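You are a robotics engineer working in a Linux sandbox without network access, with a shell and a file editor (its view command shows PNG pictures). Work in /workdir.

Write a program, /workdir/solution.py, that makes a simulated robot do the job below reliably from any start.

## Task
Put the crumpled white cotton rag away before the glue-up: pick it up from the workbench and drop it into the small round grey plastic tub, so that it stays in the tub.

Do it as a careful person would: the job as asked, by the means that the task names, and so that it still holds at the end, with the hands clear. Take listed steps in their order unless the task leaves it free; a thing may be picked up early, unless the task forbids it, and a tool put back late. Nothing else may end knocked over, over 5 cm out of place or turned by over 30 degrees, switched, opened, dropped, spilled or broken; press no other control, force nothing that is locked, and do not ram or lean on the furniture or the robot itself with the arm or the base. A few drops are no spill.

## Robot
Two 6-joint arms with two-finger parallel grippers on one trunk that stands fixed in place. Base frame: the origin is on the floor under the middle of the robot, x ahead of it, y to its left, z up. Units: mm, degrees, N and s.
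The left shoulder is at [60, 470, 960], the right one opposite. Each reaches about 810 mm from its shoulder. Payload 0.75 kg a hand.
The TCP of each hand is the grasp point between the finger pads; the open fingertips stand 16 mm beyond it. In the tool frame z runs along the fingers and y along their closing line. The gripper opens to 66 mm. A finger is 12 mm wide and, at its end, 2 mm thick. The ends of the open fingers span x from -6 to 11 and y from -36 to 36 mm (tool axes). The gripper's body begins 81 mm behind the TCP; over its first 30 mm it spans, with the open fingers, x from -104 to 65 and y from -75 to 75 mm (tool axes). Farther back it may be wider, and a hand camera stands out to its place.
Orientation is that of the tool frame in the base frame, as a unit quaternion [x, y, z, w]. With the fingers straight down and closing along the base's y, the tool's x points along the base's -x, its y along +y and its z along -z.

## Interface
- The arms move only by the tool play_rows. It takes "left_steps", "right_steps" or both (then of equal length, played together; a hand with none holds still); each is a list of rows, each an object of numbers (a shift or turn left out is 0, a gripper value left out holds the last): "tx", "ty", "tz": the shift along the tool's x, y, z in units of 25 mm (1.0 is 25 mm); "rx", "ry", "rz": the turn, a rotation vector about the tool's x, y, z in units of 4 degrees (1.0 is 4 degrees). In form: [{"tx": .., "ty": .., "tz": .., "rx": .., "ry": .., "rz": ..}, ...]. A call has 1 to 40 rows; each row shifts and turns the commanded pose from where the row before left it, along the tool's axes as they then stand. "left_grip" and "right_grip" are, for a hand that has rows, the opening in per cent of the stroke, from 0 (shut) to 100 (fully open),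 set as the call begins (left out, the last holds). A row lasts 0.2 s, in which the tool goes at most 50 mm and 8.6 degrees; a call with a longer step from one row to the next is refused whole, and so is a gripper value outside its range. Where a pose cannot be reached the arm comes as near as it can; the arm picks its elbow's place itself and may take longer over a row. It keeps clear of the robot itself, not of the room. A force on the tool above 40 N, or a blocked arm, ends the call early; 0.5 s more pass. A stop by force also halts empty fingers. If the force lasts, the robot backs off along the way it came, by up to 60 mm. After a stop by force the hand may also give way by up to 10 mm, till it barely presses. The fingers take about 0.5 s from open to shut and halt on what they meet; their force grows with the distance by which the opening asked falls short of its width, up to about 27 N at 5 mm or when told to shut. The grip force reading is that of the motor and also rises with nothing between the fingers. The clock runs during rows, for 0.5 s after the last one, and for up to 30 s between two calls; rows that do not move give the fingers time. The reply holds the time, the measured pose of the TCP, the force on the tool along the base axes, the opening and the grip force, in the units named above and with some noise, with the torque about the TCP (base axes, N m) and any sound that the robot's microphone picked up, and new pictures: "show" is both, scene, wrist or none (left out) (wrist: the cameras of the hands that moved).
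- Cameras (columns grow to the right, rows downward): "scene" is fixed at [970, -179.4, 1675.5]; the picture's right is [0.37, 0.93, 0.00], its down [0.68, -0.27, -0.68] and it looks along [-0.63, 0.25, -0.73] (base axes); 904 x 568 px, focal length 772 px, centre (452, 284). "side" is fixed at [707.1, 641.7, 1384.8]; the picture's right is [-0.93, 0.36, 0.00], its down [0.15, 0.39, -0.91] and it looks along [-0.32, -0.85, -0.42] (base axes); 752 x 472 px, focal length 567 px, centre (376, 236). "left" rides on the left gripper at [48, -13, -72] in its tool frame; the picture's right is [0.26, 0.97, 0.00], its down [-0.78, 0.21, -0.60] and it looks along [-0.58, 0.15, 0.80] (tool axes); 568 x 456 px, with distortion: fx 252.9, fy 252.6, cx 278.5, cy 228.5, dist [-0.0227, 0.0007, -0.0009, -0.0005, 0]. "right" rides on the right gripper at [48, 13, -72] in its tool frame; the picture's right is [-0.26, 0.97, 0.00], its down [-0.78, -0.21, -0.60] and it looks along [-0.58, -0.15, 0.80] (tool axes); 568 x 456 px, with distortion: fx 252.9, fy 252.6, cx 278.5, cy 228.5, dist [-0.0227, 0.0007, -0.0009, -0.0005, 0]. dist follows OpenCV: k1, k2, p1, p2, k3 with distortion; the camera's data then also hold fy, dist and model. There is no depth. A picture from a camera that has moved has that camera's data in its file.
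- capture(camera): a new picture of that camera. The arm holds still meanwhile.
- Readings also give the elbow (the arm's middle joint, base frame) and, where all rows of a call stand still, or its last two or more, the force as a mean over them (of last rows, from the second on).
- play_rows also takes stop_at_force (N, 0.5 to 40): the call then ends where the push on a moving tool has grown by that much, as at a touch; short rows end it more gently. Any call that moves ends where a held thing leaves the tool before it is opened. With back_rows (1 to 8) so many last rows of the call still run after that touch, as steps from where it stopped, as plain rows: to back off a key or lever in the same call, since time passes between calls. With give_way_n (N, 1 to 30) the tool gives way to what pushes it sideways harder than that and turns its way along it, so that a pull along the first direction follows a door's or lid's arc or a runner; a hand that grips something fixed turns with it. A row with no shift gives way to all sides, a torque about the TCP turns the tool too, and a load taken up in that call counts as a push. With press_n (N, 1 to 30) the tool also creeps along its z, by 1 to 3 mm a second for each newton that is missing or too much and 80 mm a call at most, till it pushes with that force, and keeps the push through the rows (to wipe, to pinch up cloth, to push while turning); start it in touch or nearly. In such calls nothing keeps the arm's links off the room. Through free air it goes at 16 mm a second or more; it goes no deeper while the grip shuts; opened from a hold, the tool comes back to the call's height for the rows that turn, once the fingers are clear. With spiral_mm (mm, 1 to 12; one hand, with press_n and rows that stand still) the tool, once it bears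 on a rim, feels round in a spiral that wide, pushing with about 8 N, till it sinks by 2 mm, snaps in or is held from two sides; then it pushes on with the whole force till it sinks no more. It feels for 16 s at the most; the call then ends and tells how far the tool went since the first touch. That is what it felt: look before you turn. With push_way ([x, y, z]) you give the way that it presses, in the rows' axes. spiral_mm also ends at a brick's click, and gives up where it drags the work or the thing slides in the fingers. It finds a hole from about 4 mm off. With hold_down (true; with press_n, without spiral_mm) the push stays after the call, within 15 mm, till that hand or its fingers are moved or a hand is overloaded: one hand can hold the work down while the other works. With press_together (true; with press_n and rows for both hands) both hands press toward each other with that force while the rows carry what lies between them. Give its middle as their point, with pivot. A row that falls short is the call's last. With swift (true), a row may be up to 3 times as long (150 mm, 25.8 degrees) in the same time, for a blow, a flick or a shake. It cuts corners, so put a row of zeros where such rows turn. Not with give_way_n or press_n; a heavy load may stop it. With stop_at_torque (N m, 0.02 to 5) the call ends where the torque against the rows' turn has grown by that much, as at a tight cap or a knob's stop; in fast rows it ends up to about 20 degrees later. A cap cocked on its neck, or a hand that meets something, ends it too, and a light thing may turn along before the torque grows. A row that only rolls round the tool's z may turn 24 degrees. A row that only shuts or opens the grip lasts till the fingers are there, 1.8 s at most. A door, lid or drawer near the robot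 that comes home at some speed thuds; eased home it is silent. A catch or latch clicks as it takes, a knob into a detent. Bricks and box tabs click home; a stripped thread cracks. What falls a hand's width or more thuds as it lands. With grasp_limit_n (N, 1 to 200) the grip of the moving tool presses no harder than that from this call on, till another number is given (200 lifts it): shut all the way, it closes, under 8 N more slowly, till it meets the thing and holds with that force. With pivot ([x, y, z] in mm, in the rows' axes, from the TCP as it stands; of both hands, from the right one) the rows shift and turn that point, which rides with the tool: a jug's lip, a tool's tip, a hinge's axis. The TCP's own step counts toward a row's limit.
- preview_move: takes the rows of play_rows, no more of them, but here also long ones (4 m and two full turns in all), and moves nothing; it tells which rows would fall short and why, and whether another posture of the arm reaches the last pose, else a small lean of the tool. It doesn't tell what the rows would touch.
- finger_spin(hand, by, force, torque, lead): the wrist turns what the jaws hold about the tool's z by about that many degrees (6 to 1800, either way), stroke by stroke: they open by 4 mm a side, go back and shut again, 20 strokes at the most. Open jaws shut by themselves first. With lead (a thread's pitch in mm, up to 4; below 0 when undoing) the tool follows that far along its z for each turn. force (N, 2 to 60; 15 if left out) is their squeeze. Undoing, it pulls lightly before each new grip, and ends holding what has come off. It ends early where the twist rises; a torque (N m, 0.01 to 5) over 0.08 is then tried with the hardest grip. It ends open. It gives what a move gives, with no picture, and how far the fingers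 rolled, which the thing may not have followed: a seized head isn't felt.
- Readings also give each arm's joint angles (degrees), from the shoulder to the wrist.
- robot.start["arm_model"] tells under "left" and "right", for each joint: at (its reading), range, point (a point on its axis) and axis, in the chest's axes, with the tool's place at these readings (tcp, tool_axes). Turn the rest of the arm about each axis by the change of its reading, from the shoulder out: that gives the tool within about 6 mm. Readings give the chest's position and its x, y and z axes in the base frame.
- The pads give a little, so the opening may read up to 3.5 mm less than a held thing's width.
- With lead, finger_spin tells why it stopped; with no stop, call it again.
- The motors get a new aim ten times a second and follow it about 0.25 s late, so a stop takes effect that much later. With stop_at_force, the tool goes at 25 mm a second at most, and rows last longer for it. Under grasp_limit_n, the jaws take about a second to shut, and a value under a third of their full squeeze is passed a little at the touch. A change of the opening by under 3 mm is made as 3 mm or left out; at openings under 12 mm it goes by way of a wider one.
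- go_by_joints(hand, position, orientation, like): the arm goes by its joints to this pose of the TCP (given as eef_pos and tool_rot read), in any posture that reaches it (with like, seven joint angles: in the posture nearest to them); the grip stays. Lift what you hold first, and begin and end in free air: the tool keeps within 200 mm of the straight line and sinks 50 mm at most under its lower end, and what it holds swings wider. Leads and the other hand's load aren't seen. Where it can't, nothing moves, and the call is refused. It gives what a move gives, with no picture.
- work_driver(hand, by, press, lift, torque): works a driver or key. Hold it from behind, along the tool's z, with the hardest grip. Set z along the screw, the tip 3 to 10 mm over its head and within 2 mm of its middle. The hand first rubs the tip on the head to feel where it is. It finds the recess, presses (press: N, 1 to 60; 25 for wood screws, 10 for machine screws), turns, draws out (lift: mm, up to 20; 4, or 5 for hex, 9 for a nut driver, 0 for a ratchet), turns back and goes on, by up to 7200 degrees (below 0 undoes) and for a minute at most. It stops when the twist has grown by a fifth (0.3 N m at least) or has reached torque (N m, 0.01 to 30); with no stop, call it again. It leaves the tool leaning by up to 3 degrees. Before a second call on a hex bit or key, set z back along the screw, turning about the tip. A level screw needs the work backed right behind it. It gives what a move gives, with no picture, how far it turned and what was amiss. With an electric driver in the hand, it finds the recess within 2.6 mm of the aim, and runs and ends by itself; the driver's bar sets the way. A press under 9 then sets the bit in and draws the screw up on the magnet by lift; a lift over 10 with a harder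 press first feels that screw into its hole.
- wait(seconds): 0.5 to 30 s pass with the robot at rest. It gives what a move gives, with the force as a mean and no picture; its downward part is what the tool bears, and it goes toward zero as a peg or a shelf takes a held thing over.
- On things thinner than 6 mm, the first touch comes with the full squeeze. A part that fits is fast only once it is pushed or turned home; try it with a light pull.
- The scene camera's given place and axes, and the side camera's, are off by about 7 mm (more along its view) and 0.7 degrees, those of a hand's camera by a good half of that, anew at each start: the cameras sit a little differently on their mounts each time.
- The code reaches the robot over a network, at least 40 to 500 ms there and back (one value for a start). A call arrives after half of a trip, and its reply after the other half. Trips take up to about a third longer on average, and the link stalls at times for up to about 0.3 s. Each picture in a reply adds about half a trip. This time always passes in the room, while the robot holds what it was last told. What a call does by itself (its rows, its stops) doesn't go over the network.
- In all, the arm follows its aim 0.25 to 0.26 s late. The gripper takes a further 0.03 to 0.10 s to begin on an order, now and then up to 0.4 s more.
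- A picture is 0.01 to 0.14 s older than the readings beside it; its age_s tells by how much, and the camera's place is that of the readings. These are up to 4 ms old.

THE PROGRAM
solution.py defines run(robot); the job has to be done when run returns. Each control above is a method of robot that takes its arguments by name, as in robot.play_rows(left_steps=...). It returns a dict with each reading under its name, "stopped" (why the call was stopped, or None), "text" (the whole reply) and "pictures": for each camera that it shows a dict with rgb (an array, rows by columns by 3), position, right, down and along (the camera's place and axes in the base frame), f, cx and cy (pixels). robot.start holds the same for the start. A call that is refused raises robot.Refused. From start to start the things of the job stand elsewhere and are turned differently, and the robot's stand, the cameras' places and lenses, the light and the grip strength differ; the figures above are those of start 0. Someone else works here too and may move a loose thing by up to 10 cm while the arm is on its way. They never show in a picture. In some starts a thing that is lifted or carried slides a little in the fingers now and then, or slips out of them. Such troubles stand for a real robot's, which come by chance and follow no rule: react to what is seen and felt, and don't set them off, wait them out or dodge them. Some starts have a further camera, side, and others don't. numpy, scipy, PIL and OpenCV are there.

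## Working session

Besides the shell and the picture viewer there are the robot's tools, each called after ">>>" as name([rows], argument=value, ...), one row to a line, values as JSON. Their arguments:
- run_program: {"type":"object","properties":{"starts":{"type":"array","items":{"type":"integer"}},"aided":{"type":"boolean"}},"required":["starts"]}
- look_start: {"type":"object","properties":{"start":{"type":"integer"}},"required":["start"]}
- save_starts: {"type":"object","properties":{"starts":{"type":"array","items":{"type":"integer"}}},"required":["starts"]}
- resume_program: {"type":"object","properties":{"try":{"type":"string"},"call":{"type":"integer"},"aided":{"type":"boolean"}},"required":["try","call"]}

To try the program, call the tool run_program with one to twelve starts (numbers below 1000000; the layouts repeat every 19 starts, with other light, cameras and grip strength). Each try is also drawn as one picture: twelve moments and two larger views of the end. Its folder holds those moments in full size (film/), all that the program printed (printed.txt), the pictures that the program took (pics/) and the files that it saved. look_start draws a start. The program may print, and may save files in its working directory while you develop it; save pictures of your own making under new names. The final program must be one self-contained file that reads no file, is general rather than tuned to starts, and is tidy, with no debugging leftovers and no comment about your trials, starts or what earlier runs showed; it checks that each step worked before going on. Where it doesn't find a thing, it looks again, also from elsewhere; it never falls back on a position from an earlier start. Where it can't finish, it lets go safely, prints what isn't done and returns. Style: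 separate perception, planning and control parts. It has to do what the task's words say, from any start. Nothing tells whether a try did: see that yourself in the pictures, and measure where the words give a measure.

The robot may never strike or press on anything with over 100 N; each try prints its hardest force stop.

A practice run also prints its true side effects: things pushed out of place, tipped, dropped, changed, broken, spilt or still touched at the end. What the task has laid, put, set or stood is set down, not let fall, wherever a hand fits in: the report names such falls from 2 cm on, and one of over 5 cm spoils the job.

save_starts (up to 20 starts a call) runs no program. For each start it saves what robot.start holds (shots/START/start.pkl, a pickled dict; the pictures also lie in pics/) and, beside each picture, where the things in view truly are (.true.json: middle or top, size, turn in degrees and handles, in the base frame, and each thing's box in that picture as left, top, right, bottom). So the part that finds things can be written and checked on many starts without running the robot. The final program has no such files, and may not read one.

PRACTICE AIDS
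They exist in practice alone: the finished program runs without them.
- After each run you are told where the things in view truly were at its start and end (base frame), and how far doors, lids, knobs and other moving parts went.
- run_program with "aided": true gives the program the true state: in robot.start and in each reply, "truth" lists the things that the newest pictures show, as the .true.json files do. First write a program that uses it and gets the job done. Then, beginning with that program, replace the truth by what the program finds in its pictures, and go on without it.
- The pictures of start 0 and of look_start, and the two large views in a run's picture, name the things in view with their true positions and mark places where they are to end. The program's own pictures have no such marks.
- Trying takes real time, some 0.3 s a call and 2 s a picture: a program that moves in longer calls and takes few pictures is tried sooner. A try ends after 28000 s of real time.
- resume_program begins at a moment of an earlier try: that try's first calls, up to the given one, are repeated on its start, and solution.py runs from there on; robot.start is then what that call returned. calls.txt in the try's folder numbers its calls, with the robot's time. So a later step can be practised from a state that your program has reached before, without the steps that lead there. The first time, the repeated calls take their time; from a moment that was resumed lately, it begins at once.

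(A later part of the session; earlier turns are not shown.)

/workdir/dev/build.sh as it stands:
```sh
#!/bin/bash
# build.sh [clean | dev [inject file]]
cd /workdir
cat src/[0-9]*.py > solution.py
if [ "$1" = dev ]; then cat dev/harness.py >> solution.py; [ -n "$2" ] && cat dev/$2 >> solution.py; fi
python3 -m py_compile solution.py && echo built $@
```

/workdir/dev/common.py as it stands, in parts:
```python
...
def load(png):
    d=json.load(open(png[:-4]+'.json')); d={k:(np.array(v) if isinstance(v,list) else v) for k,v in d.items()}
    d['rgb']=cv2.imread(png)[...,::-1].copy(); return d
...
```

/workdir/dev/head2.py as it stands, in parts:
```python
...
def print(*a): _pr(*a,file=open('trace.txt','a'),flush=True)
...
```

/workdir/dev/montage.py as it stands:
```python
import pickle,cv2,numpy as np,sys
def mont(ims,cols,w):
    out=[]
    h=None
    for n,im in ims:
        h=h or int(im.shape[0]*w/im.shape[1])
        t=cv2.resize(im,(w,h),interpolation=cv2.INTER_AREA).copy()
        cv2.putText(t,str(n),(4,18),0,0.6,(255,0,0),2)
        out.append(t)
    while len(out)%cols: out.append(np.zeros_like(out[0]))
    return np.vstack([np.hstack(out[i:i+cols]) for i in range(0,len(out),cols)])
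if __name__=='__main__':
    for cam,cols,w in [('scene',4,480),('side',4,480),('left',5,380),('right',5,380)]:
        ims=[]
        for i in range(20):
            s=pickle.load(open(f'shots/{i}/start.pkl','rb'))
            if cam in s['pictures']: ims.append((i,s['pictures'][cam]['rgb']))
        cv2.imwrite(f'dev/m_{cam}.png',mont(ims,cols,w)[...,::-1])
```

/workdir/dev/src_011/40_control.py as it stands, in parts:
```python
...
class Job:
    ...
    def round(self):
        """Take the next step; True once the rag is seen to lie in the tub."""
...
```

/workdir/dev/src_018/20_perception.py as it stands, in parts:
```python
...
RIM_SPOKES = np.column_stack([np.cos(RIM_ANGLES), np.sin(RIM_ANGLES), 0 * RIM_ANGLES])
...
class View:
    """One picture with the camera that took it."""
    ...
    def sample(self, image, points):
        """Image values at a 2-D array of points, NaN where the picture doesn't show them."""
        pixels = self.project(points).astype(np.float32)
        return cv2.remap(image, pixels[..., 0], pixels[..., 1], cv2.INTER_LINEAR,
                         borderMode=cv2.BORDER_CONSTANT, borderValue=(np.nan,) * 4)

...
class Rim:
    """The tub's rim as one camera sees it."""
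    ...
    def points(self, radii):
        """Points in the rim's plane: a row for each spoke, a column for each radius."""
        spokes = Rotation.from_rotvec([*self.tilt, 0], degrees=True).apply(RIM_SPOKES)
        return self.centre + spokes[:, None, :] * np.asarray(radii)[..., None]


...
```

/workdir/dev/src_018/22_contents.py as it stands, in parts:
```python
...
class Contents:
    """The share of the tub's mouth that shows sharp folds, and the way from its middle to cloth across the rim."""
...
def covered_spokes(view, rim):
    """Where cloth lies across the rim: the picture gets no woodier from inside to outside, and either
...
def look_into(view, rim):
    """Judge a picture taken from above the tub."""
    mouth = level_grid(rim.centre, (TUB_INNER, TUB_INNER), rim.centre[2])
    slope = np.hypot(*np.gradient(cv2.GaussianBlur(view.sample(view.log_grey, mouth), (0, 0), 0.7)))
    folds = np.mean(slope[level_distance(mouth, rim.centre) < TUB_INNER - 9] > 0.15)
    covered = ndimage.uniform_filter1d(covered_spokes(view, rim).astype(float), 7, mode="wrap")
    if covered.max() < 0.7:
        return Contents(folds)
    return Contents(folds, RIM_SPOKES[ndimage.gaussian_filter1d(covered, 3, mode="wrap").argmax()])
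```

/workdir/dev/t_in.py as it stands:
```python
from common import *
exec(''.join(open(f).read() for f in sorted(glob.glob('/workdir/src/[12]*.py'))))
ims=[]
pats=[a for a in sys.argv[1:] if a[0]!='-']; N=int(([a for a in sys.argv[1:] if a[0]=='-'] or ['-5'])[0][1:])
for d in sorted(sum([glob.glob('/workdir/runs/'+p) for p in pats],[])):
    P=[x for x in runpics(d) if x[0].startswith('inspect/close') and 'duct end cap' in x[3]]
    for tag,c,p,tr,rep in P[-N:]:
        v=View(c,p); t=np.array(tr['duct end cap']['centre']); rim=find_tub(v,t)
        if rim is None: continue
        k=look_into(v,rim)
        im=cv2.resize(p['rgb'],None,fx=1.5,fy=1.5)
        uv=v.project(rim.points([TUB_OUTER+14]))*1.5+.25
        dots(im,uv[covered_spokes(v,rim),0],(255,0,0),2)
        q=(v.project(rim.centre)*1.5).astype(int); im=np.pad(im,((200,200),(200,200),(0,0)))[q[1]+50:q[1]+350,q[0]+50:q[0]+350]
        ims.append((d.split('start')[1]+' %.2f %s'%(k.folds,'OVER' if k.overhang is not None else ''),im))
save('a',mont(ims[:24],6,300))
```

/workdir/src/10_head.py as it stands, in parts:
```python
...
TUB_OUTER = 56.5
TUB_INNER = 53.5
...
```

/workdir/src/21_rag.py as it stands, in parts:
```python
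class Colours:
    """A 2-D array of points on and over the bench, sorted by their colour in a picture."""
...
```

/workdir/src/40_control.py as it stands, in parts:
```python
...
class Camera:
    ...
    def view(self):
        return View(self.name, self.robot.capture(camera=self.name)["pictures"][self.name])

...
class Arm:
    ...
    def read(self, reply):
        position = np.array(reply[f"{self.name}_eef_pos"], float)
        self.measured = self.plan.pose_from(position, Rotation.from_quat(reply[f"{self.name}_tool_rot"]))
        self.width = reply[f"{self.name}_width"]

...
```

View /workdir/dev/a.png

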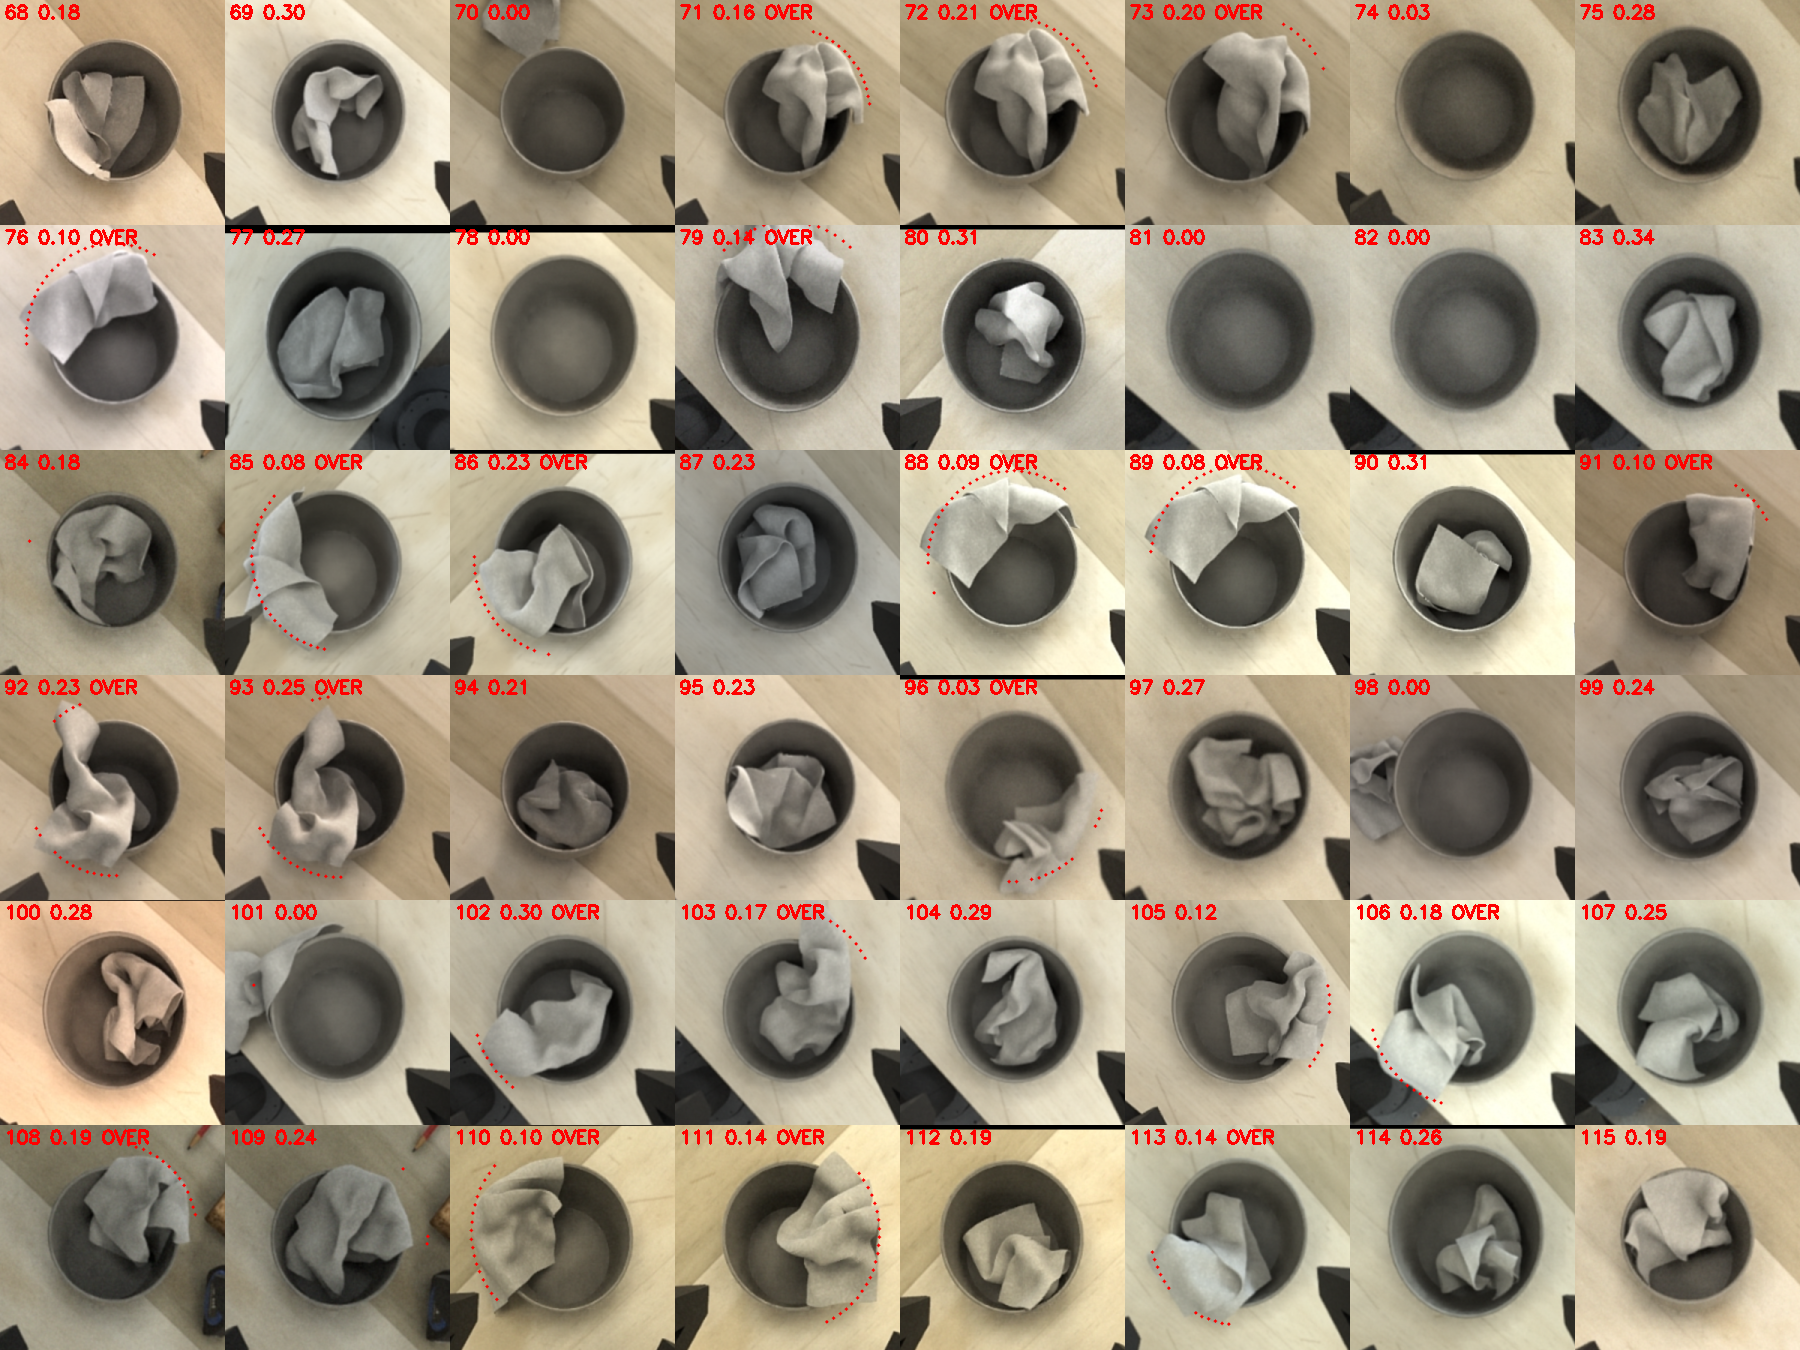

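```bash
cd /workdir/dev; cat > t_set3.py <<'E'
from common import *
exec(''.join(open(f).read() for f in sorted(glob.glob('/workdir/src/[12]*.py'))))
S=pickle.load(open('set2.pkl','rb'))
lab={**{i:'EMPTY' for i in (70,74,78,81,82,98,101)},**{i:'DRAPE' for i in (71,72,73,76,79,85,88,89,91,96,105,108,110,111,92,93)},**{i:'flap' for i in (86,102,103,106,109,113)}}
for i,s in enumerate(S):
    if s['lab']=='?' and i<116: s['lab']=lab.get(i,'in')
pickle.dump(S,open('set2.pkl','wb'))
def cov(view,rim,o0=4,e0=4,ln=0.01):
    inside, outside = rim.points(TUB_INNER - np.arange(2, 8)), rim.points(TUB_OUTER + np.arange(o0, o0+(6 if o0==4 else 4)))
    warmer, brighter = ((view.sample(image, outside) - view.sample(image, inside)).mean(axis=1) for image in (view.warmth, view.log_grey))
    profile = view.sample(view.woodiness, rim.points(np.arange(TUB_INNER - 10, TUB_OUTER + 10.1, 0.5)))
    fine, coarse = (ndimage.gaussian_filter1d(profile, sigma, axis=1, order=1) for sigma in (1.5, 5))
    line = np.abs(ndimage.median_filter(np.nan_to_num(fine - coarse), (5, 1), mode="wrap")[:, 14:-14]).max(axis=1)
    within, beyond = np.arange(TUB_INNER - 15, TUB_INNER - 2, 2), np.arange(TUB_OUTER + e0, TUB_OUTER + 80, 2)
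    colours = Colours(view, rim.points(np.r_[within, beyond]))
    edge = slice(len(within), len(within) + (3 if e0==4 else 2))
    white = (colours.whiteness[:, :len(within)].mean(axis=1) > 0.7) & (colours.tone[:, edge].mean(axis=1) < -0.07)
    not_a_finger = colours.whiteness[:, edge].mean(axis=1) > 0.4
    return (warmer < 0.06) & (brighter < 0.5) & not_a_finger & ((line < ln) | white)
V=[(View(s['cam'],s['pic']),Rim(*s['rim'][:2])) for s in S]
for kw in (dict(),dict(o0=2.5,e0=3),dict(ln=0.015),dict(o0=2.5,e0=3,ln=0.015)):
    out={}; print(kw)
    for i,s in enumerate(S):
        c=cov(*V[i],**kw).astype(float); f=lambda n: round(n*ndimage.uniform_filter1d(c,n,mode='wrap').max())
        out.setdefault(s['lab'],[]).append((f(19),f(7),i))
    for k,o in out.items():
        o=sorted(o,reverse=k in('in','EMPTY'))[:9]; print('   ',k,' '.join('%d/%d(#%d)'%x for x in o))
E
python3 t_set3.py
```

```text
{}
    DRAPE 2/2(#3) 7/6(#73) 7/7(#91) 8/4(#105) 9/7(#6) 10/6(#2) 12/7(#92) 12/7(#96) 13/7(#55)
    in 3/3(#17) 3/3(#5) 2/2(#31) 1/1(#84) 1/1(#4) 0/0(#115) 0/0(#114) 0/0(#112) 0/0(#107)
    flap 0/0(#38) 3/2(#109) 4/4(#11) 5/5(#14) 6/5(#7) 6/6(#51) 8/7(#13) 8/7(#103) 9/7(#102)
    EMPTY 1/1(#101) 0/0(#98) 0/0(#82) 0/0(#81) 0/0(#78) 0/0(#74) 0/0(#70) 0/0(#64) 0/0(#62)
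{'o0': 2.5, 'e0': 3}Traceback (most recent call last):
  File "/workdir/dev/t_set3.py", line 24, in <module>
    c=cov(*V[i],**kw).astype(float); f=lambda n: round(n*ndimage.uniform_filter1d(c,n,mode='wrap').max())
      ~~~^^^^^^^^^^^^
  File "/workdir/dev/t_set3.py", line 10, in cov
    warmer, brighter = ((view.sample(image, outside) - view.sample(image, inside)).mean(axis=1) for image in (view.warmth, view.log_grey))
    ^^^^^^^^^^^^^^^^
  File "/workdir/dev/t_set3.py", line 10, in <genexpr>
    warmer, brighter = ((view.sample(image, outside) - view.sample(image, inside)).mean(axis=1) for image in (view.warmth, view.log_grey))
                         ~~~~~~~~~~~~~~~~~~~~~~~~~~~~^~~~~~~~~~~~~~~~~~~~~~~~~~~~
ValueError: operands could not be broadcast together with shapes (72,4) (72,6) 
```

```bash
cd /workdir/dev; sed -i 's/((view.sample(image, outside) - view.sample(image, inside)).mean(axis=1) for/(view.sample(image, outside).mean(axis=1) - view.sample(image, inside).mean(axis=1) for/' t_set3.py; python3 t_set3.py; python3 v_set2.py '[3,38,109,11,17,5,31,105]' 450
```

```text
{}
    DRAPE 2/2(#3) 7/6(#73) 7/7(#91) 8/4(#105) 9/7(#6) 10/6(#2) 12/7(#92) 12/7(#96) 13/7(#55)
    in 3/3(#17) 3/3(#5) 2/2(#31) 1/1(#84) 1/1(#4) 0/0(#115) 0/0(#114) 0/0(#112) 0/0(#107)
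    flap 0/0(#38) 3/2(#109) 4/4(#11) 5/5(#14) 6/5(#7) 6/6(#51) 8/7(#13) 8/7(#103) 9/7(#102)
    EMPTY 1/1(#101) 0/0(#98) 0/0(#82) 0/0(#81) 0/0(#78) 0/0(#74) 0/0(#70) 0/0(#64) 0/0(#62)
{'o0': 2.5, 'e0': 3}
    DRAPE 3/3(#3) 9/5(#105) 9/7(#73) 9/7(#91) 10/6(#2) 11/7(#6) 12/7(#92) 13/7(#96) 14/7(#55)
    in 6/6(#87) 4/4(#84) 3/3(#17) 3/3(#5) 2/2(#112) 2/2(#31) 1/1(#115) 1/1(#97) 1/1(#69)
    flap 0/0(#38) 5/5(#11) 6/6(#14) 7/7(#51) 8/7(#7) 8/7(#103) 9/7(#13) 10/5(#109) 11/7(#34)
    EMPTY 0/0(#101) 0/0(#98) 0/0(#82) 0/0(#81) 0/0(#78) 0/0(#74) 0/0(#70) 0/0(#64) 0/0(#62)
{'ln': 0.015}
    DRAPE 2/2(#3) 7/6(#73) 7/7(#91) 8/4(#105) 9/7(#6) 10/6(#2) 12/7(#96) 13/7(#55) 14/7(#46)
    in 4/4(#17) 3/3(#67) 3/3(#5) 2/2(#31) 1/1(#84) 1/1(#40) 1/1(#8) 1/1(#4) 0/0(#115)
    flap 0/0(#38) 3/2(#109) 4/4(#11) 5/5(#14) 6/5(#7) 6/6(#51) 8/7(#13) 9/7(#102) 9/7(#103)
    EMPTY 2/2(#101) 0/0(#98) 0/0(#82) 0/0(#81) 0/0(#78) 0/0(#74) 0/0(#70) 0/0(#64) 0/0(#62)
{'o0': 2.5, 'e0': 3, 'ln': 0.015}
    DRAPE 3/3(#3) 9/5(#105) 9/7(#91) 10/6(#2) 10/7(#73) 11/7(#6) 13/7(#96) 14/7(#55) 14/7(#92)
    in 8/7(#67) 6/6(#87) 5/5(#17) 4/4(#84) 3/3(#40) 3/3(#5) 2/2(#112) 2/2(#31) 1/1(#115)
    flap 0/0(#38) 5/5(#11) 6/6(#14) 7/7(#51) 8/7(#7) 9/7(#13) 9/7(#103) 11/6(#109) 11/7(#34)
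    EMPTY 0/0(#101) 0/0(#98) 0/0(#82) 0/0(#81) 0/0(#78) 0/0(#74) 0/0(#70) 0/0(#64) 0/0(#62)
```

View /workdir/dev/a.png

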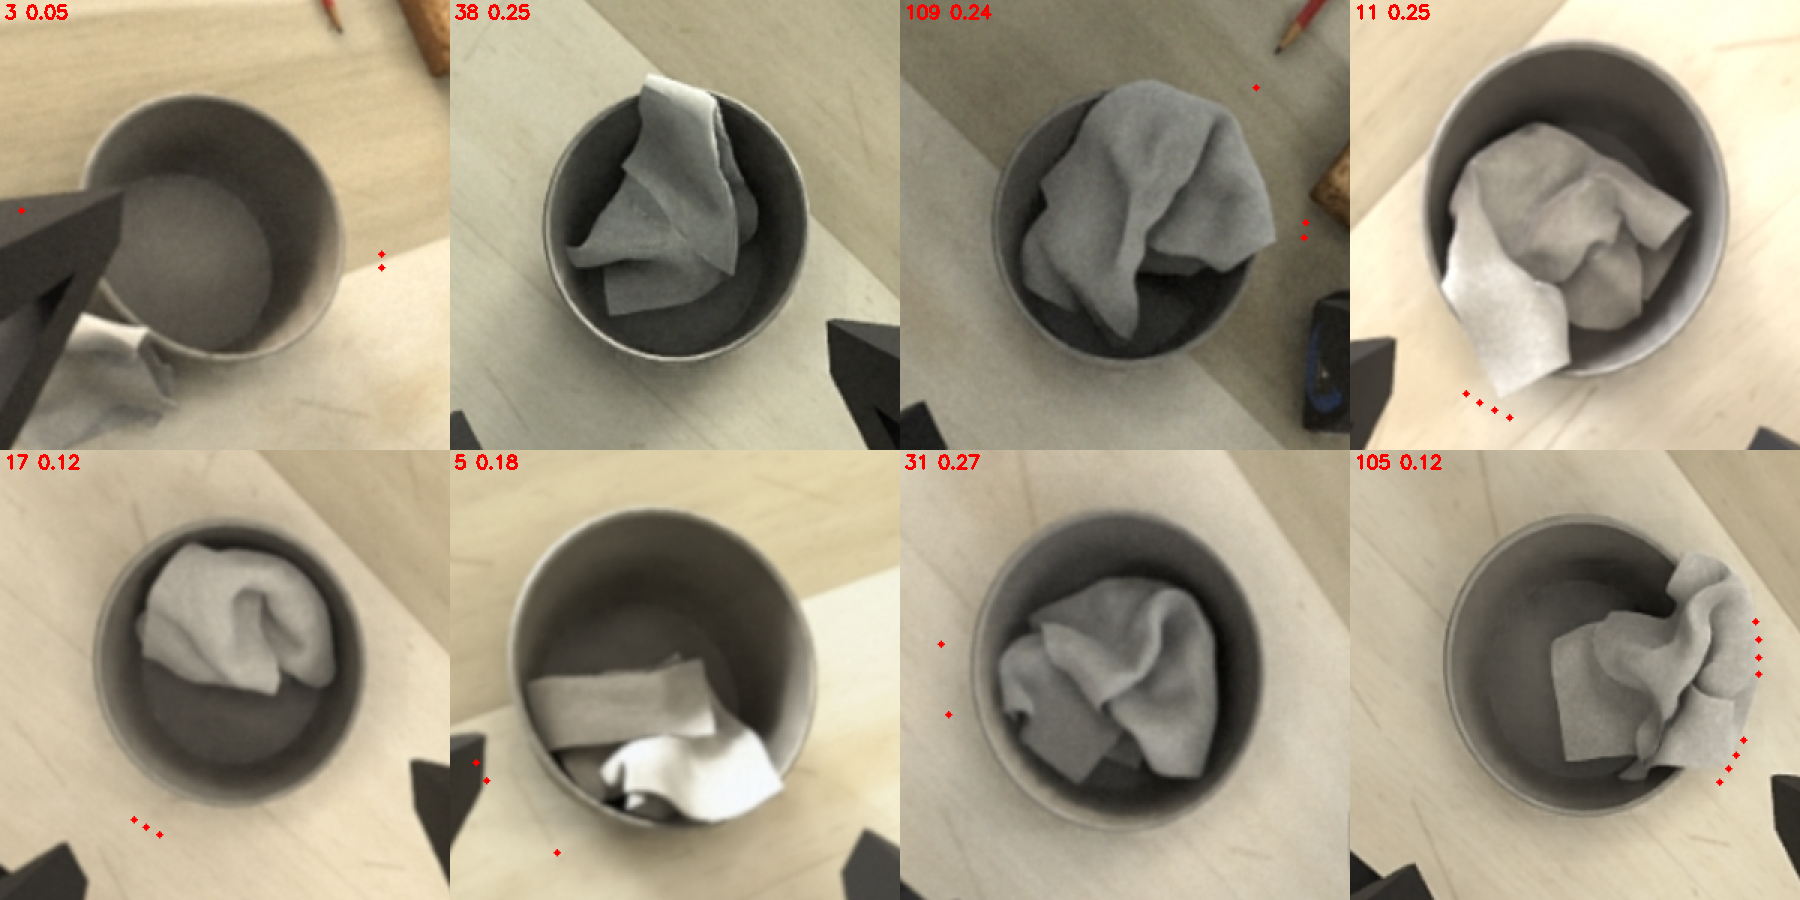

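```bash
cd /workdir; python3 - <<'E'
p='src/22_contents.py'; s=open(p).read()
i=s.index("    covered = ndimage.uniform_filter1d")
s=s[:i]+'''    covered = covered_spokes(view, rim).astype(float)
    if ndimage.convolve1d(covered, np.ones(19), mode="wrap").max() < 5:
        return Contents(folds)
    return Contents(folds, RIM_SPOKES[ndimage.gaussian_filter1d(covered, 4, mode="wrap").argmax()])
'''
open(p,'w').write(s)
E
dev/build.sh dev
```

```text
built dev
```

>>> run_program(starts=[44,63,82,101,158,29,67,86,74,93,32,70], aided=true)

```text
start 44: the program ran to its end; ended at 59 s after 30 calls; force stops 0; side effects: none; picture: runs/020_start44/film.png
truly, at the start (base frame, mm): cotton rag middle [684.0, 67.0, 910.0], its own corners [[767.0, 48.0, 901.0], [660.0, 5.0, 901.0], [625.0, 12.0, 903.0], [651.0, 103.0, 901.0]], 44% lying open; duct end cap middle [583.0, -62.0, 933.0], turned -98.0 degrees
truly, at the end (base frame, mm): cotton rag middle [597.0, -44.0, 927.0], its own corners [[594.0, -93.0, 925.0], [603.0, -72.0, 905.0], [576.0, -96.0, 907.0], [574.0, -18.0, 905.0]], 22% lying open; duct end cap middle [586.0, -54.0, 933.0], turned -103.0 degrees
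The rag lies in the tub.

start 63: the program ran to its end; ended at 64 s after 30 calls; force stops 0; side effects: none; picture: runs/020_start63/film.png
truly, at the start (base frame, mm): cotton rag middle [684.0, 67.0, 910.0], its own corners [[767.0, 48.0, 901.0], [660.0, 6.0, 901.0], [625.0, 13.0, 903.0], [651.0, 103.0, 901.0]], 44% lying open; duct end cap middle [583.0, -62.0, 933.0], turned -98.0 degrees
truly, at the end (base frame, mm): cotton rag middle [581.0, -44.0, 926.0], its own corners [[633.0, -48.0, 905.0], [576.0, -44.0, 905.0], [548.0, -78.0, 905.0], [542.0, -22.0, 927.0]], 26% lying open; duct end cap middle [585.0, -51.0, 933.0], turned -107.0 degrees
The rag lies in the tub.

start 82: the program ran to its end; ended at 60 s after 30 calls; force stops 0; side effects: none; picture: runs/020_start82/film.png
truly, at the start (base frame, mm): cotton rag middle [684.0, 67.0, 910.0], its own corners [[767.0, 48.0, 901.0], [660.0, 6.0, 901.0], [625.0, 13.0, 903.0], [651.0, 103.0, 901.0]], 44% lying open; duct end cap middle [583.0, -62.0, 933.0], turned -98.0 degrees
truly, at the end (base frame, mm): cotton rag middle [597.0, -60.0, 945.0], its own corners [[639.0, -93.0, 931.0], [588.0, -52.0, 906.0], [548.0, -81.0, 906.0], [578.0, -29.0, 923.0]], 24% lying open; duct end cap middle [586.0, -55.0, 933.0], turned -101.0 degrees
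The rag lies in the tub.

start 101: the program ran to its end; ended at 95 s after 50 calls; force stops 0; side effects: none; picture: runs/020_start101/film.png
truly, at the start (base frame, mm): cotton rag middle [684.0, 67.0, 910.0], its own corners [[767.0, 48.0, 901.0], [660.0, 6.0, 901.0], [625.0, 13.0, 903.0], [651.0, 103.0, 901.0]], 44% lying open; duct end cap middle [583.0, -62.0, 933.0], turned -98.0 degrees
truly, at the end (base frame, mm): cotton rag middle [589.0, -51.0, 922.0], its own corners [[568.0, -11.0, 905.0], [592.0, -9.0, 909.0], [589.0, -26.0, 905.0], [547.0, -84.0, 905.0]], 26% lying open; duct end cap middle [583.0, -57.0, 933.0], turned -102.0 degrees
The rag lies in the tub.

start 158: the program ran to its end; ended at 116 s after 52 calls; force stops 0; side effects: none; picture: runs/020_start158/film.png
truly, at the start (base frame, mm): cotton rag middle [684.0, 67.0, 910.0], its own corners [[767.0, 48.0, 901.0], [660.0, 5.0, 901.0], [625.0, 12.0, 903.0], [651.0, 103.0, 901.0]], 44% lying open; duct end cap middle [583.0, -62.0, 933.0], turned -98.0 degrees
truly, at the end (base frame, mm): cotton rag middle [577.0, -59.0, 922.0], its own corners [[543.0, -27.0, 964.0], [534.0, -50.0, 920.0], [586.0, -68.0, 909.0], [556.0, -57.0, 907.0]], 25% lying open; duct end cap middle [583.0, -58.0, 933.0], turned -101.0 degrees
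The rag lies in the tub.

start 29: the program ran to its end; ended at 64 s after 30 calls; force stops 0; side effects: none; picture: runs/020_start29/film.png
truly, at the start (base frame, mm): cotton rag middle [734.0, 167.0, 910.0], its own corners [[817.0, 148.0, 901.0], [710.0, 106.0, 901.0], [675.0, 113.0, 903.0], [701.0, 203.0, 901.0]], 44% lying open; duct end cap middle [531.0, -47.0, 933.0], turned 157.0 degrees; glue brush middle [650.0, -570.0, 993.0], turned 179.0 degrees; beech tenon middle [638.0, -456.0, 906.0], turned -46.0 degrees; beech tenon middle [638.0, -496.0, 906.0], turned 12.0 degrees; beech tenon middle [638.0, -423.0, 906.0], turned 93.0 degrees; beech tenon middle [638.0, -529.0, 906.0], turned -27.0 degrees; brush tin middle [650.0, -590.0, 945.0], turned -180.0 degrees
truly, at the end (base frame, mm): cotton rag middle [513.0, -55.0, 925.0], its own corners [[567.0, -55.0, 929.0], [487.0, -88.0, 905.0], [471.0, -75.0, 913.0], [501.0, -21.0, 944.0]], 26% lying open; duct end cap middle [515.0, -50.0, 933.0], turned 165.0 degrees; glue brush middle [650.0, -570.0, 993.0], turned 179.0 degrees; beech tenon middle [638.0, -456.0, 906.0], turned -46.0 degrees; beech tenon middle [638.0, -496.0, 906.0], turned 12.0 degrees; beech tenon middle [638.0, -423.0, 906.0], turned 93.0 degrees; beech tenon middle [638.0, -529.0, 906.0], turned -27.0 degrees; brush tin middle [650.0, -590.0, 945.0], turned -180.0 degrees
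The rag lies in the tub.

start 67: the program ran to its end; ended at 65 s after 31 calls; force stops 0; side effects: none; picture: runs/020_start67/film.png
truly, at the start (base frame, mm): cotton rag middle [734.0, 167.0, 910.0], its own corners [[817.0, 148.0, 901.0], [710.0, 106.0, 901.0], [675.0, 113.0, 903.0], [701.0, 203.0, 901.0]], 44% lying open; duct end cap middle [531.0, -47.0, 933.0], turned 157.0 degrees
truly, at the end (base frame, mm): cotton rag middle [516.0, -52.0, 924.0], its own corners [[543.0, -44.0, 905.0], [503.0, -85.0, 915.0], [477.0, -63.0, 905.0], [496.0, -10.0, 942.0]], 21% lying open; duct end cap middle [517.0, -50.0, 933.0], turned 164.0 degrees
The rag lies in the tub.

start 86: the program ran to its end; ended at 71 s after 30 calls; force stops 0; side effects: none; picture: runs/020_start86/film.png
truly, at the start (base frame, mm): cotton rag middle [734.0, 167.0, 910.0], its own corners [[817.0, 148.0, 901.0], [710.0, 106.0, 901.0], [675.0, 113.0, 903.0], [701.0, 203.0, 901.0]], 44% lying open; duct end cap middle [531.0, -47.0, 933.0], turned 157.0 degrees
truly, at the end (base frame, mm): cotton rag middle [500.0, -53.0, 924.0], its own corners [[513.0, -22.0, 905.0], [475.0, -82.0, 924.0], [469.0, -61.0, 946.0], [493.0, -10.0, 919.0]], 19% lying open; duct end cap middle [513.0, -50.0, 933.0], turned 164.0 degrees
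The rag lies in the tub.

start 74: the program ran to its end; ended at 63 s after 31 calls; force stops 0; side effects: none; picture: runs/020_start74/film.png
truly, at the start (base frame, mm): cotton rag middle [684.0, 217.0, 910.0], its own corners [[767.0, 198.0, 901.0], [660.0, 156.0, 901.0], [625.0, 163.0, 903.0], [651.0, 253.0, 901.0]], 44% lying open; duct end cap middle [539.0, -76.0, 933.0], turned 85.0 degrees; glue brush middle [600.0, -520.0, 993.0], turned 179.0 degrees; brush tin middle [600.0, -540.0, 945.0], turned -180.0 degrees; beech tenon middle [588.0, -479.0, 906.0], turned -27.0 degrees; beech tenon middle [588.0, -446.0, 906.0], turned 12.0 degrees; beech tenon middle [588.0, -406.0, 906.0], turned -46.0 degrees; beech tenon middle [588.0, -373.0, 906.0], turned 93.0 degrees; glue bottle cap middle [600.0, -745.0, 1053.0], turned -110.0 degrees; glue dish middle [605.0, -645.0, 916.0], turned 180.0 degrees; glue bottle middle [600.0, -745.0, 979.0], turned -110.0 degrees
truly, at the end (base frame, mm): cotton rag middle [548.0, -69.0, 919.0], its own corners [[551.0, -115.0, 905.0], [564.0, -98.0, 905.0], [534.0, -93.0, 905.0], [525.0, -23.0, 906.0]], 26% lying open; duct end cap middle [542.0, -68.0, 933.0], turned 80.0 degrees; glue brush middle [600.0, -520.0, 993.0], turned 179.0 degrees; brush tin middle [600.0, -540.0, 945.0], turned -180.0 degrees; beech tenon middle [588.0, -479.0, 906.0], turned -27.0 degrees; beech tenon middle [588.0, -446.0, 906.0], turned 12.0 degrees; beech tenon middle [588.0, -406.0, 906.0], turned -46.0 degrees; beech tenon middle [588.0, -373.0, 906.0], turned 93.0 degrees; glue bottle cap middle [600.0, -745.0, 1053.0], turned -110.0 degrees; glue dish middle [605.0, -645.0, 916.0], turned 180.0 degrees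; glue bottle middle [600.0, -745.0, 979.0], turned -110.0 degrees
The rag lies in the tub.

start 93: the program ran to its end; ended at 64 s after 31 calls; force stops 0; side effects: none; picture: runs/020_start93/film.png
truly, at the start (base frame, mm): cotton rag middle [684.0, 217.0, 910.0], its own corners [[767.0, 198.0, 901.0], [660.0, 155.0, 901.0], [625.0, 162.0, 903.0], [651.0, 253.0, 901.0]], 44% lying open; duct end cap middle [539.0, -76.0, 933.0], turned 85.0 degrees; tape measure middle [600.0, -200.0, 933.0], turned -140.0 degrees
truly, at the end (base frame, mm): cotton rag middle [546.0, -77.0, 918.0], its own corners [[536.0, -118.0, 906.0], [557.0, -111.0, 905.0], [516.0, -102.0, 905.0], [533.0, -23.0, 906.0]], 26% lying open; duct end cap middle [541.0, -70.0, 933.0], turned 82.0 degrees; tape measure middle [600.0, -200.0, 933.0], turned -140.0 degrees
The rag lies in the tub.

start 32: the program ran to its end; ended at 64 s after 31 calls; force stops 0; side effects: none; picture: runs/020_start32/film.png
truly, at the start (base frame, mm): cotton rag middle [734.0, 167.0, 910.0], its own corners [[817.0, 148.0, 901.0], [710.0, 105.0, 901.0], [675.0, 112.0, 903.0], [701.0, 203.0, 901.0]], 44% lying open; duct end cap middle [501.0, -116.0, 933.0], turned -178.0 degrees
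truly, at the end (base frame, mm): cotton rag middle [496.0, -131.0, 923.0], its own corners [[490.0, -68.0, 909.0], [501.0, -147.0, 905.0], [466.0, -101.0, 917.0], [464.0, -101.0, 922.0]], 28% lying open; duct end cap middle [501.0, -116.0, 933.0], turned -178.0 degrees
The rag lies in the tub.

start 70: the program ran to its end; ended at 64 s after 31 calls; force stops 0; side effects: none; picture: runs/020_start70/film.png
truly, at the start (base frame, mm): cotton rag middle [734.0, 167.0, 910.0], its own corners [[817.0, 148.0, 901.0], [710.0, 106.0, 901.0], [675.0, 113.0, 903.0], [701.0, 203.0, 901.0]], 44% lying open; duct end cap middle [501.0, -116.0, 933.0], turned -178.0 degrees
truly, at the end (base frame, mm): cotton rag middle [505.0, -119.0, 922.0], its own corners [[504.0, -163.0, 905.0], [485.0, -148.0, 905.0], [456.0, -133.0, 905.0], [494.0, -75.0, 908.0]], 27% lying open; duct end cap middle [501.0, -116.0, 933.0], turned -178.0 degrees
The rag lies in the tub.
```

```bash
cd /workdir/dev; python3 sumry.py '020*'; python3 stats.py '020*'; python3 t_in.py '020*' -2
```

```text
020_start101 F 34 []
      tub [583 -57] d 24 z 940 top 980.0 far corner (72, 948) folds 0.16 OVER 79
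         pinch r r 13 z -10 [40, 23, 150] w 1.7
      tub [583 -57] d 8 z 922 top 955.0 far corner (49, 909) folds 0.27 
020_start158 F 33 []
      tub [584 -58] d 16 z 935 top 979.0 far corner (69, 943) folds 0.21 OVER 70
         pinch r r 14 z -13 [39, 10, 165] w 3.5
      tub [583 -58] d 6 z 922 top 969.0 far corner (51, 964) folds 0.22 
020_start29 F 32 []
      tub [515 -50] d 5 z 925 top 956.0 far corner (52, 929) folds 0.23 
020_start32 F 36 []
      tub [ 501 -116] d 16 z 923 top 972.0 far corner (49, 909) folds 0.17 
020_start44 F 34 []
      tub [586 -54] d 15 z 927 top 957.0 far corner (43, 907) folds 0.34 
020_start63 F 33 []
      tub [585 -51] d 8 z 926 top 962.0 far corner (52, 927) folds 0.28 
020_start67 F 32 []
      tub [517 -50] d 2 z 924 top 952.0 far corner (45, 942) folds 0.23 
020_start70 F 38 []
      tub [ 501 -116] d 5 z 922 top 951.0 far corner (48, 905) folds 0.24 
020_start74 F 32 []
      tub [542 -68] d 6 z 919 top 952.0 far corner (48, 906) folds 0.29 
020_start82 F 35 []
      tub [586 -55] d 12 z 945 top 981.0 far corner (65, 931) folds 0.25 
020_start86 F 31 []
      tub [513 -50] d 13 z 924 top 972.0 far corner (50, 924) folds 0.17 
020_start93 F 33 []
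      tub [541 -70] d 9 z 918 top 950.0 far corner (48, 906) folds 0.25 
45 020:86 pinch 50 [-17, -13] hang [15, -3, -55] rel [-5, 11] 962 end [-6, -12] 972.0 50
46 020:29 pinch 50 [-18, -8] hang [20, -3, -40] rel [-3, 15] 961 end [2, -5] 956.0 52
46 020:67 pinch 50 [-15, -8] hang [17, -5, -40] rel [-3, 15] 960 end [1, -2] 952.0 45
58 020:74 pinch 38 [2, -1] hang [8, 5, -30] rel [3, -12] 969 end [5, 4] 952.0 48
60 020:32 pinch 53 [-15, 13] hang [24, 1, -76] rel [-3, -4] 971 end [9, -13] 972.0 49
60 020:70 pinch 56 [-5, -3] hang [8, 4, -27] rel [0, -6] 968 end [5, 1] 951.0 48
60 020:93 pinch 38 [1, 0] hang [9, 6, -29] rel [7, -8] 970 end [9, -1] 950.0 48
61 020:63 pinch 50 [-14, -1] hang [15, 8, -35] rel [-8, -9] 972 end [-8, 2] 962.0 52
63 020:101 pinch 53 [-12, 7] hang [14, 4, -58] rel [-4, -8] 977 end [4, 24] 980.0 72
63 020:44 pinch 53 [-12, 2] hang [17, 1, -29] rel [-1, -7] 972 end [1, 15] 957.0 43
64 020:158 pinch 53 [-12, 7] hang [17, 6, -53] rel [0, -5] 977 end [9, 13] 979.0 69
64 020:82 pinch 53 [-12, 3] hang [14, 3, -28] rel [1, -4] 973 end [11, 4] 981.0 65
```

View /workdir/dev/a.png

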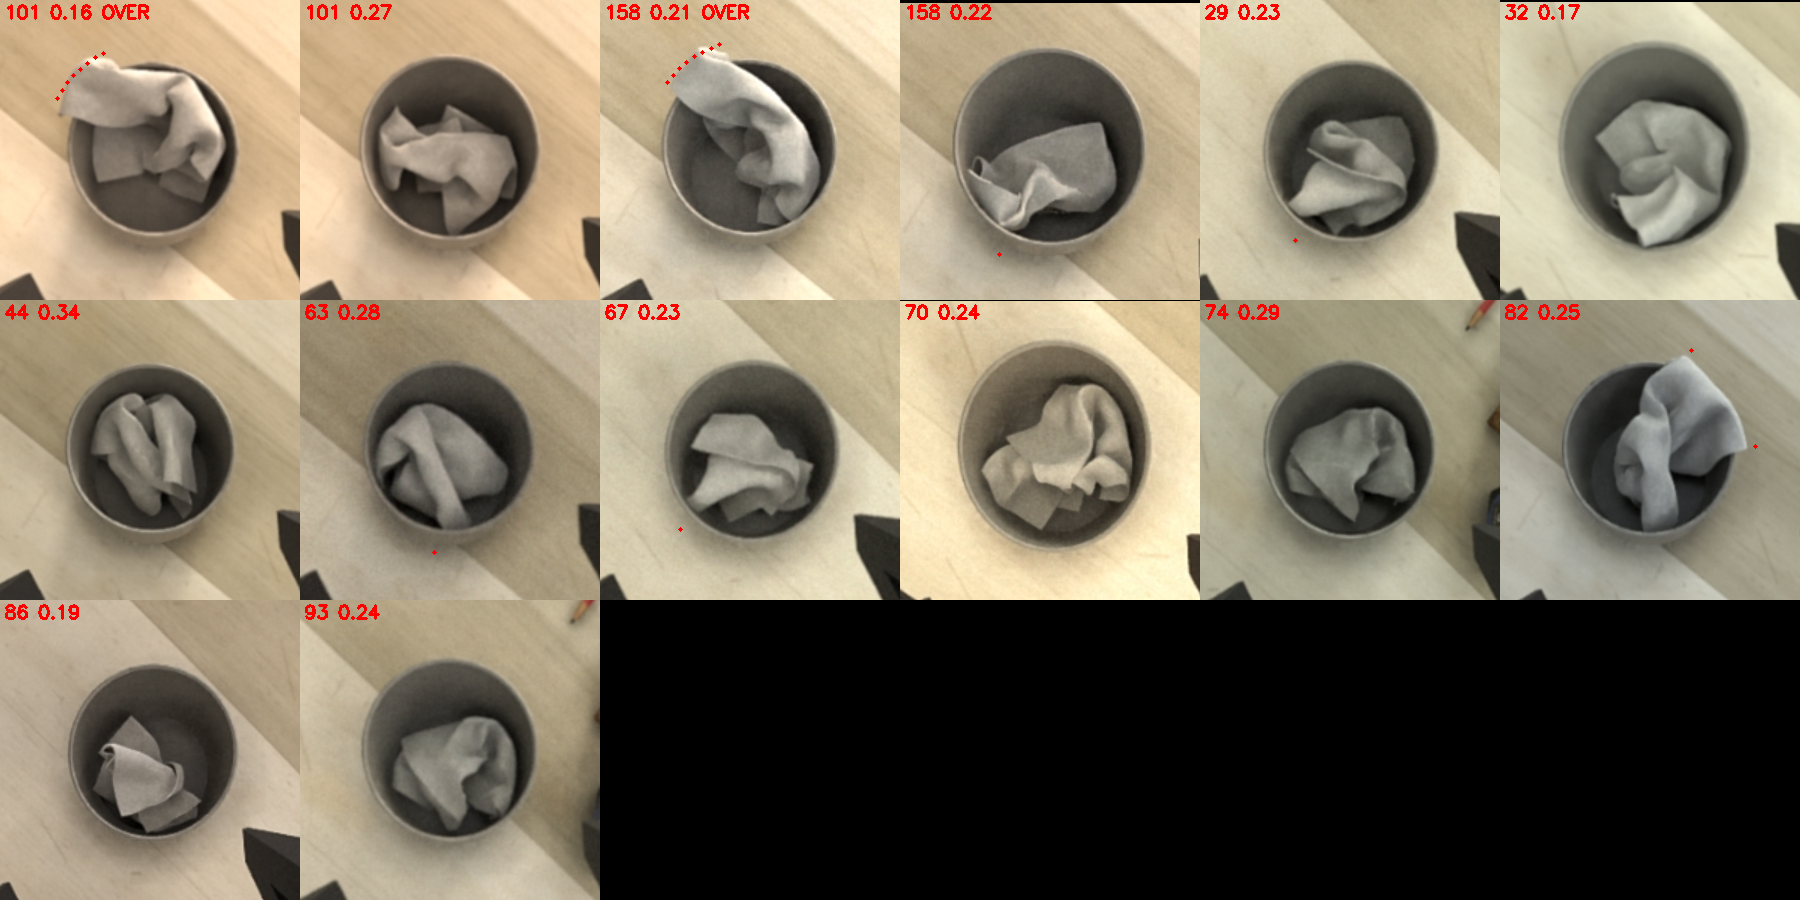

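```bash
cd /workdir/runs; for s in 020_start29 020_start82 020_start74 018_start44 013_start121; do echo $s; grep "put_in_tub" $s/trace.txt | grep "^l" | cut -c1-170; done
```

```text
020_start29
l 10 put_in_tub/rise t 28.4 cmd [ 688.  184. 1150.] err [  6.  -1. -30.] ang [63, 0, 0] st 584 F [-3.  2. -9.] w 3.2  
l 11 put_in_tub t 31.3 cmd [ 501.  -12. 1150.] err [  6.  -4. -19.] ang [56, 0, 0] st 573 F [ 18. -20.   7.] w 3.2  
l 6 put_in_tub t 33.6 cmd [ 501.  -12. 1062.] err [-0. -0.  6.] ang [48, 0, 0] st 557 F [ 4. -4.  8.] w 3.2  
l 28 put_in_tub t 39.8 cmd [524. -37. 982.] err [ -0.  -2. -23.] ang [48, 0, 0] st 561 F [ 21. -24.   2.] w 3.2  
l 2 put_in_tub/let_go/grip t 41.0 cmd [524. -37. 982.] err [  0.  -1. -21.] ang [48, 0, 0] st 561 F [ 12. -13.  -2.] w 42.2  
l 12 put_in_tub/let_go/rise t 44.0 cmd [ 524.  -37. 1150.] err [  5.  -5. -30.] ang [63, 0, 0] st 581 F [-2.  3. -9.] w 42.2  
l 2 put_in_tub/let_go/grip t 45.3 cmd [ 524.  -37. 1150.] err [  5.  -4. -25.] ang [63, 0, 0] st 581 F [ 15. -16.   4.] w 65.9  
020_start82
l 10 put_in_tub/rise t 27.6 cmd [ 643.   99. 1150.] err [  5.  -3. -30.] ang [63, 0, 0] st 584 F [-2.  1. -9.] w 3.4  
l 7 put_in_tub t 29.5 cmd [ 554.  -26. 1150.] err [  4.  -0. -16.] ang [66, 0, 0] st 584 F [ 3. -2. -1.] w 3.4  
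l 5 put_in_tub t 31.3 cmd [ 560.  -32. 1080.] err [ 3. -0. -3.] ang [66, 0, 0] st 563 F [ 8. -9.  7.] w 3.4  
l 28 put_in_tub t 37.5 cmd [ 584.  -56. 1000.] err [  0.  -3. -28.] ang [66, 0, 0] st 573 F [ 24. -25.  -1.] w 3.4  
l 2 put_in_tub/let_go/grip t 39.0 cmd [ 584.  -56. 1000.] err [ -0.  -2. -27.] ang [66, 0, 0] st 573 F [ 21. -23.  -2.] w 41.6  
l 11 put_in_tub/let_go/rise t 41.8 cmd [ 547.  -19. 1150.] err [  4.  -6. -28.] ang [66, 0, 0] st 575 F [-2.  1. -8.] w 41.6  
l 2 put_in_tub/let_go/grip t 43.0 cmd [ 547.  -19. 1150.] err [  4.  -5. -27.] ang [66, 0, 0] st 575 F [-2.  1. -8.] w 66.0  
020_start74
l 10 put_in_tub/rise t 28.7 cmd [ 687.  215. 1150.] err [  6.  -1. -32.] ang [60, 0, 0] st 581 F [ 8. -4. -3.] w 4.0  
l 13 put_in_tub t 31.9 cmd [ 512.  -50. 1150.] err [ 2.  1. -9.] ang [63, 0, 0] st 583 F [-7.  8. -5.] w 4.0  
l 6 put_in_tub t 33.9 cmd [ 512.  -50. 1074.] err [  3.  -1. -15.] ang [60, 0, 0] st 559 F [ 15. -16.   5.] w 4.0  
l 28 put_in_tub t 40.1 cmd [534. -76. 994.] err [  2.  -2. -27.] ang [60, 0, 0] st 566 F [ 21. -24.  -0.] w 4.0  
l 2 put_in_tub/let_go/grip t 41.3 cmd [534. -76. 994.] err [  1.  -2. -25.] ang [60, 0, 0] st 566 F [ 15. -18.  -2.] w 41.9  
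l 11 put_in_tub/let_go/rise t 44.0 cmd [ 513.  -51. 1150.] err [  3.  -5. -31.] ang [63, 0, 0] st 584 F [-1.  0. -8.] w 41.9  
l 2 put_in_tub/let_go/grip t 45.2 cmd [ 513.  -51. 1150.] err [  4.  -4. -25.] ang [63, 0, 0] st 584 F [ 19. -22.   9.] w 66.0  
018_start44
l 10 put_in_tub/rise t 62.2 cmd [ 642.   98. 1150.] err [  3.  -2. -23.] ang [65, 0, 0] st 579 F [-1.  2. -9.] w 3.4  
l 7 put_in_tub t 64.2 cmd [ 553.  -27. 1150.] err [-1.  2. -3.] ang [67, 0, 0] st 582 F [-9. 10. -6.] w 3.4  
l 5 put_in_tub t 66.3 cmd [ 560.  -33. 1081.] err [-1.  1. 13.] ang [67, 0, 0] st 562 F [ 2. -3.  8.] w 3.4  
l 26 put_in_tub t 72.1 cmd [ 591.  -65. 1001.] err [-2. -0.  7.] ang [67, 0, 0] st 582 F [-22.  22.  -4.] w 3.4  
l 2 put_in_tub/let_go/grip t 73.3 cmd [ 591.  -65. 1001.] err [-1.  0.  7.] ang [67, 0, 0] st 582 F [-17.  17.  -2.] w 42.3  
l 11 put_in_tub/let_go/rise t 76.3 cmd [ 549.  -23. 1150.] err [  4.  -2. -23.] ang [67, 0, 0] st 577 F [-2.  2. -9.] w 42.3  
l 2 put_in_tub/let_go/grip t 77.5 cmd [ 549.  -23. 1150.] err [  4.  -2. -21.] ang [67, 0, 0] st 577 F [ 7. -5. -4.] w 66.0  
013_start121
l 8 put_in_tub/rise t 34.5 cmd [ 673.  173. 1150.] err [  6.  -2. -33.] ang [61, 0, 0] st 582 F [-1. -0. -8.] w 2.4  
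l 15 put_in_tub t 38.9 cmd [ 417.  -79. 1150.] err [  4.  -2. -20.] ang [56, 0, 0] st 575 F [ 14. -21.   6.] w 2.4  
l 6 put_in_tub t 41.0 cmd [ 417.  -79. 1062.] err [1. 1. 7.] ang [48, 0, 0] st 558 F [ 3. -4.  7.] w 2.4  
l 26 put_in_tub t 46.9 cmd [ 442. -117.  982.] err [-2. -0. -1.] ang [48, 0, 0] st 573 F [-17.  25.  -5.] w 2.4  
l 2 put_in_tub/let_go/grip t 48.1 cmd [ 442. -117.  982.] err [-1. -1. -0.] ang [48, 0, 0] st 573 F [-10.  14.  -2.] w 42.4  
l 12 put_in_tub/let_go/rise t 51.1 cmd [ 436. -108. 1150.] err [  2.  -7. -32.] ang [63, 0, 0] st 584 F [ 1. -1. -7.] w 42.4  
l 2 put_in_tub/let_go/grip t 52.3 cmd [ 436. -108. 1150.] err [  4.  -6. -27.] ang [63, 0, 0] st 584 F [ -1.   3. -10.] w 65.9  
```

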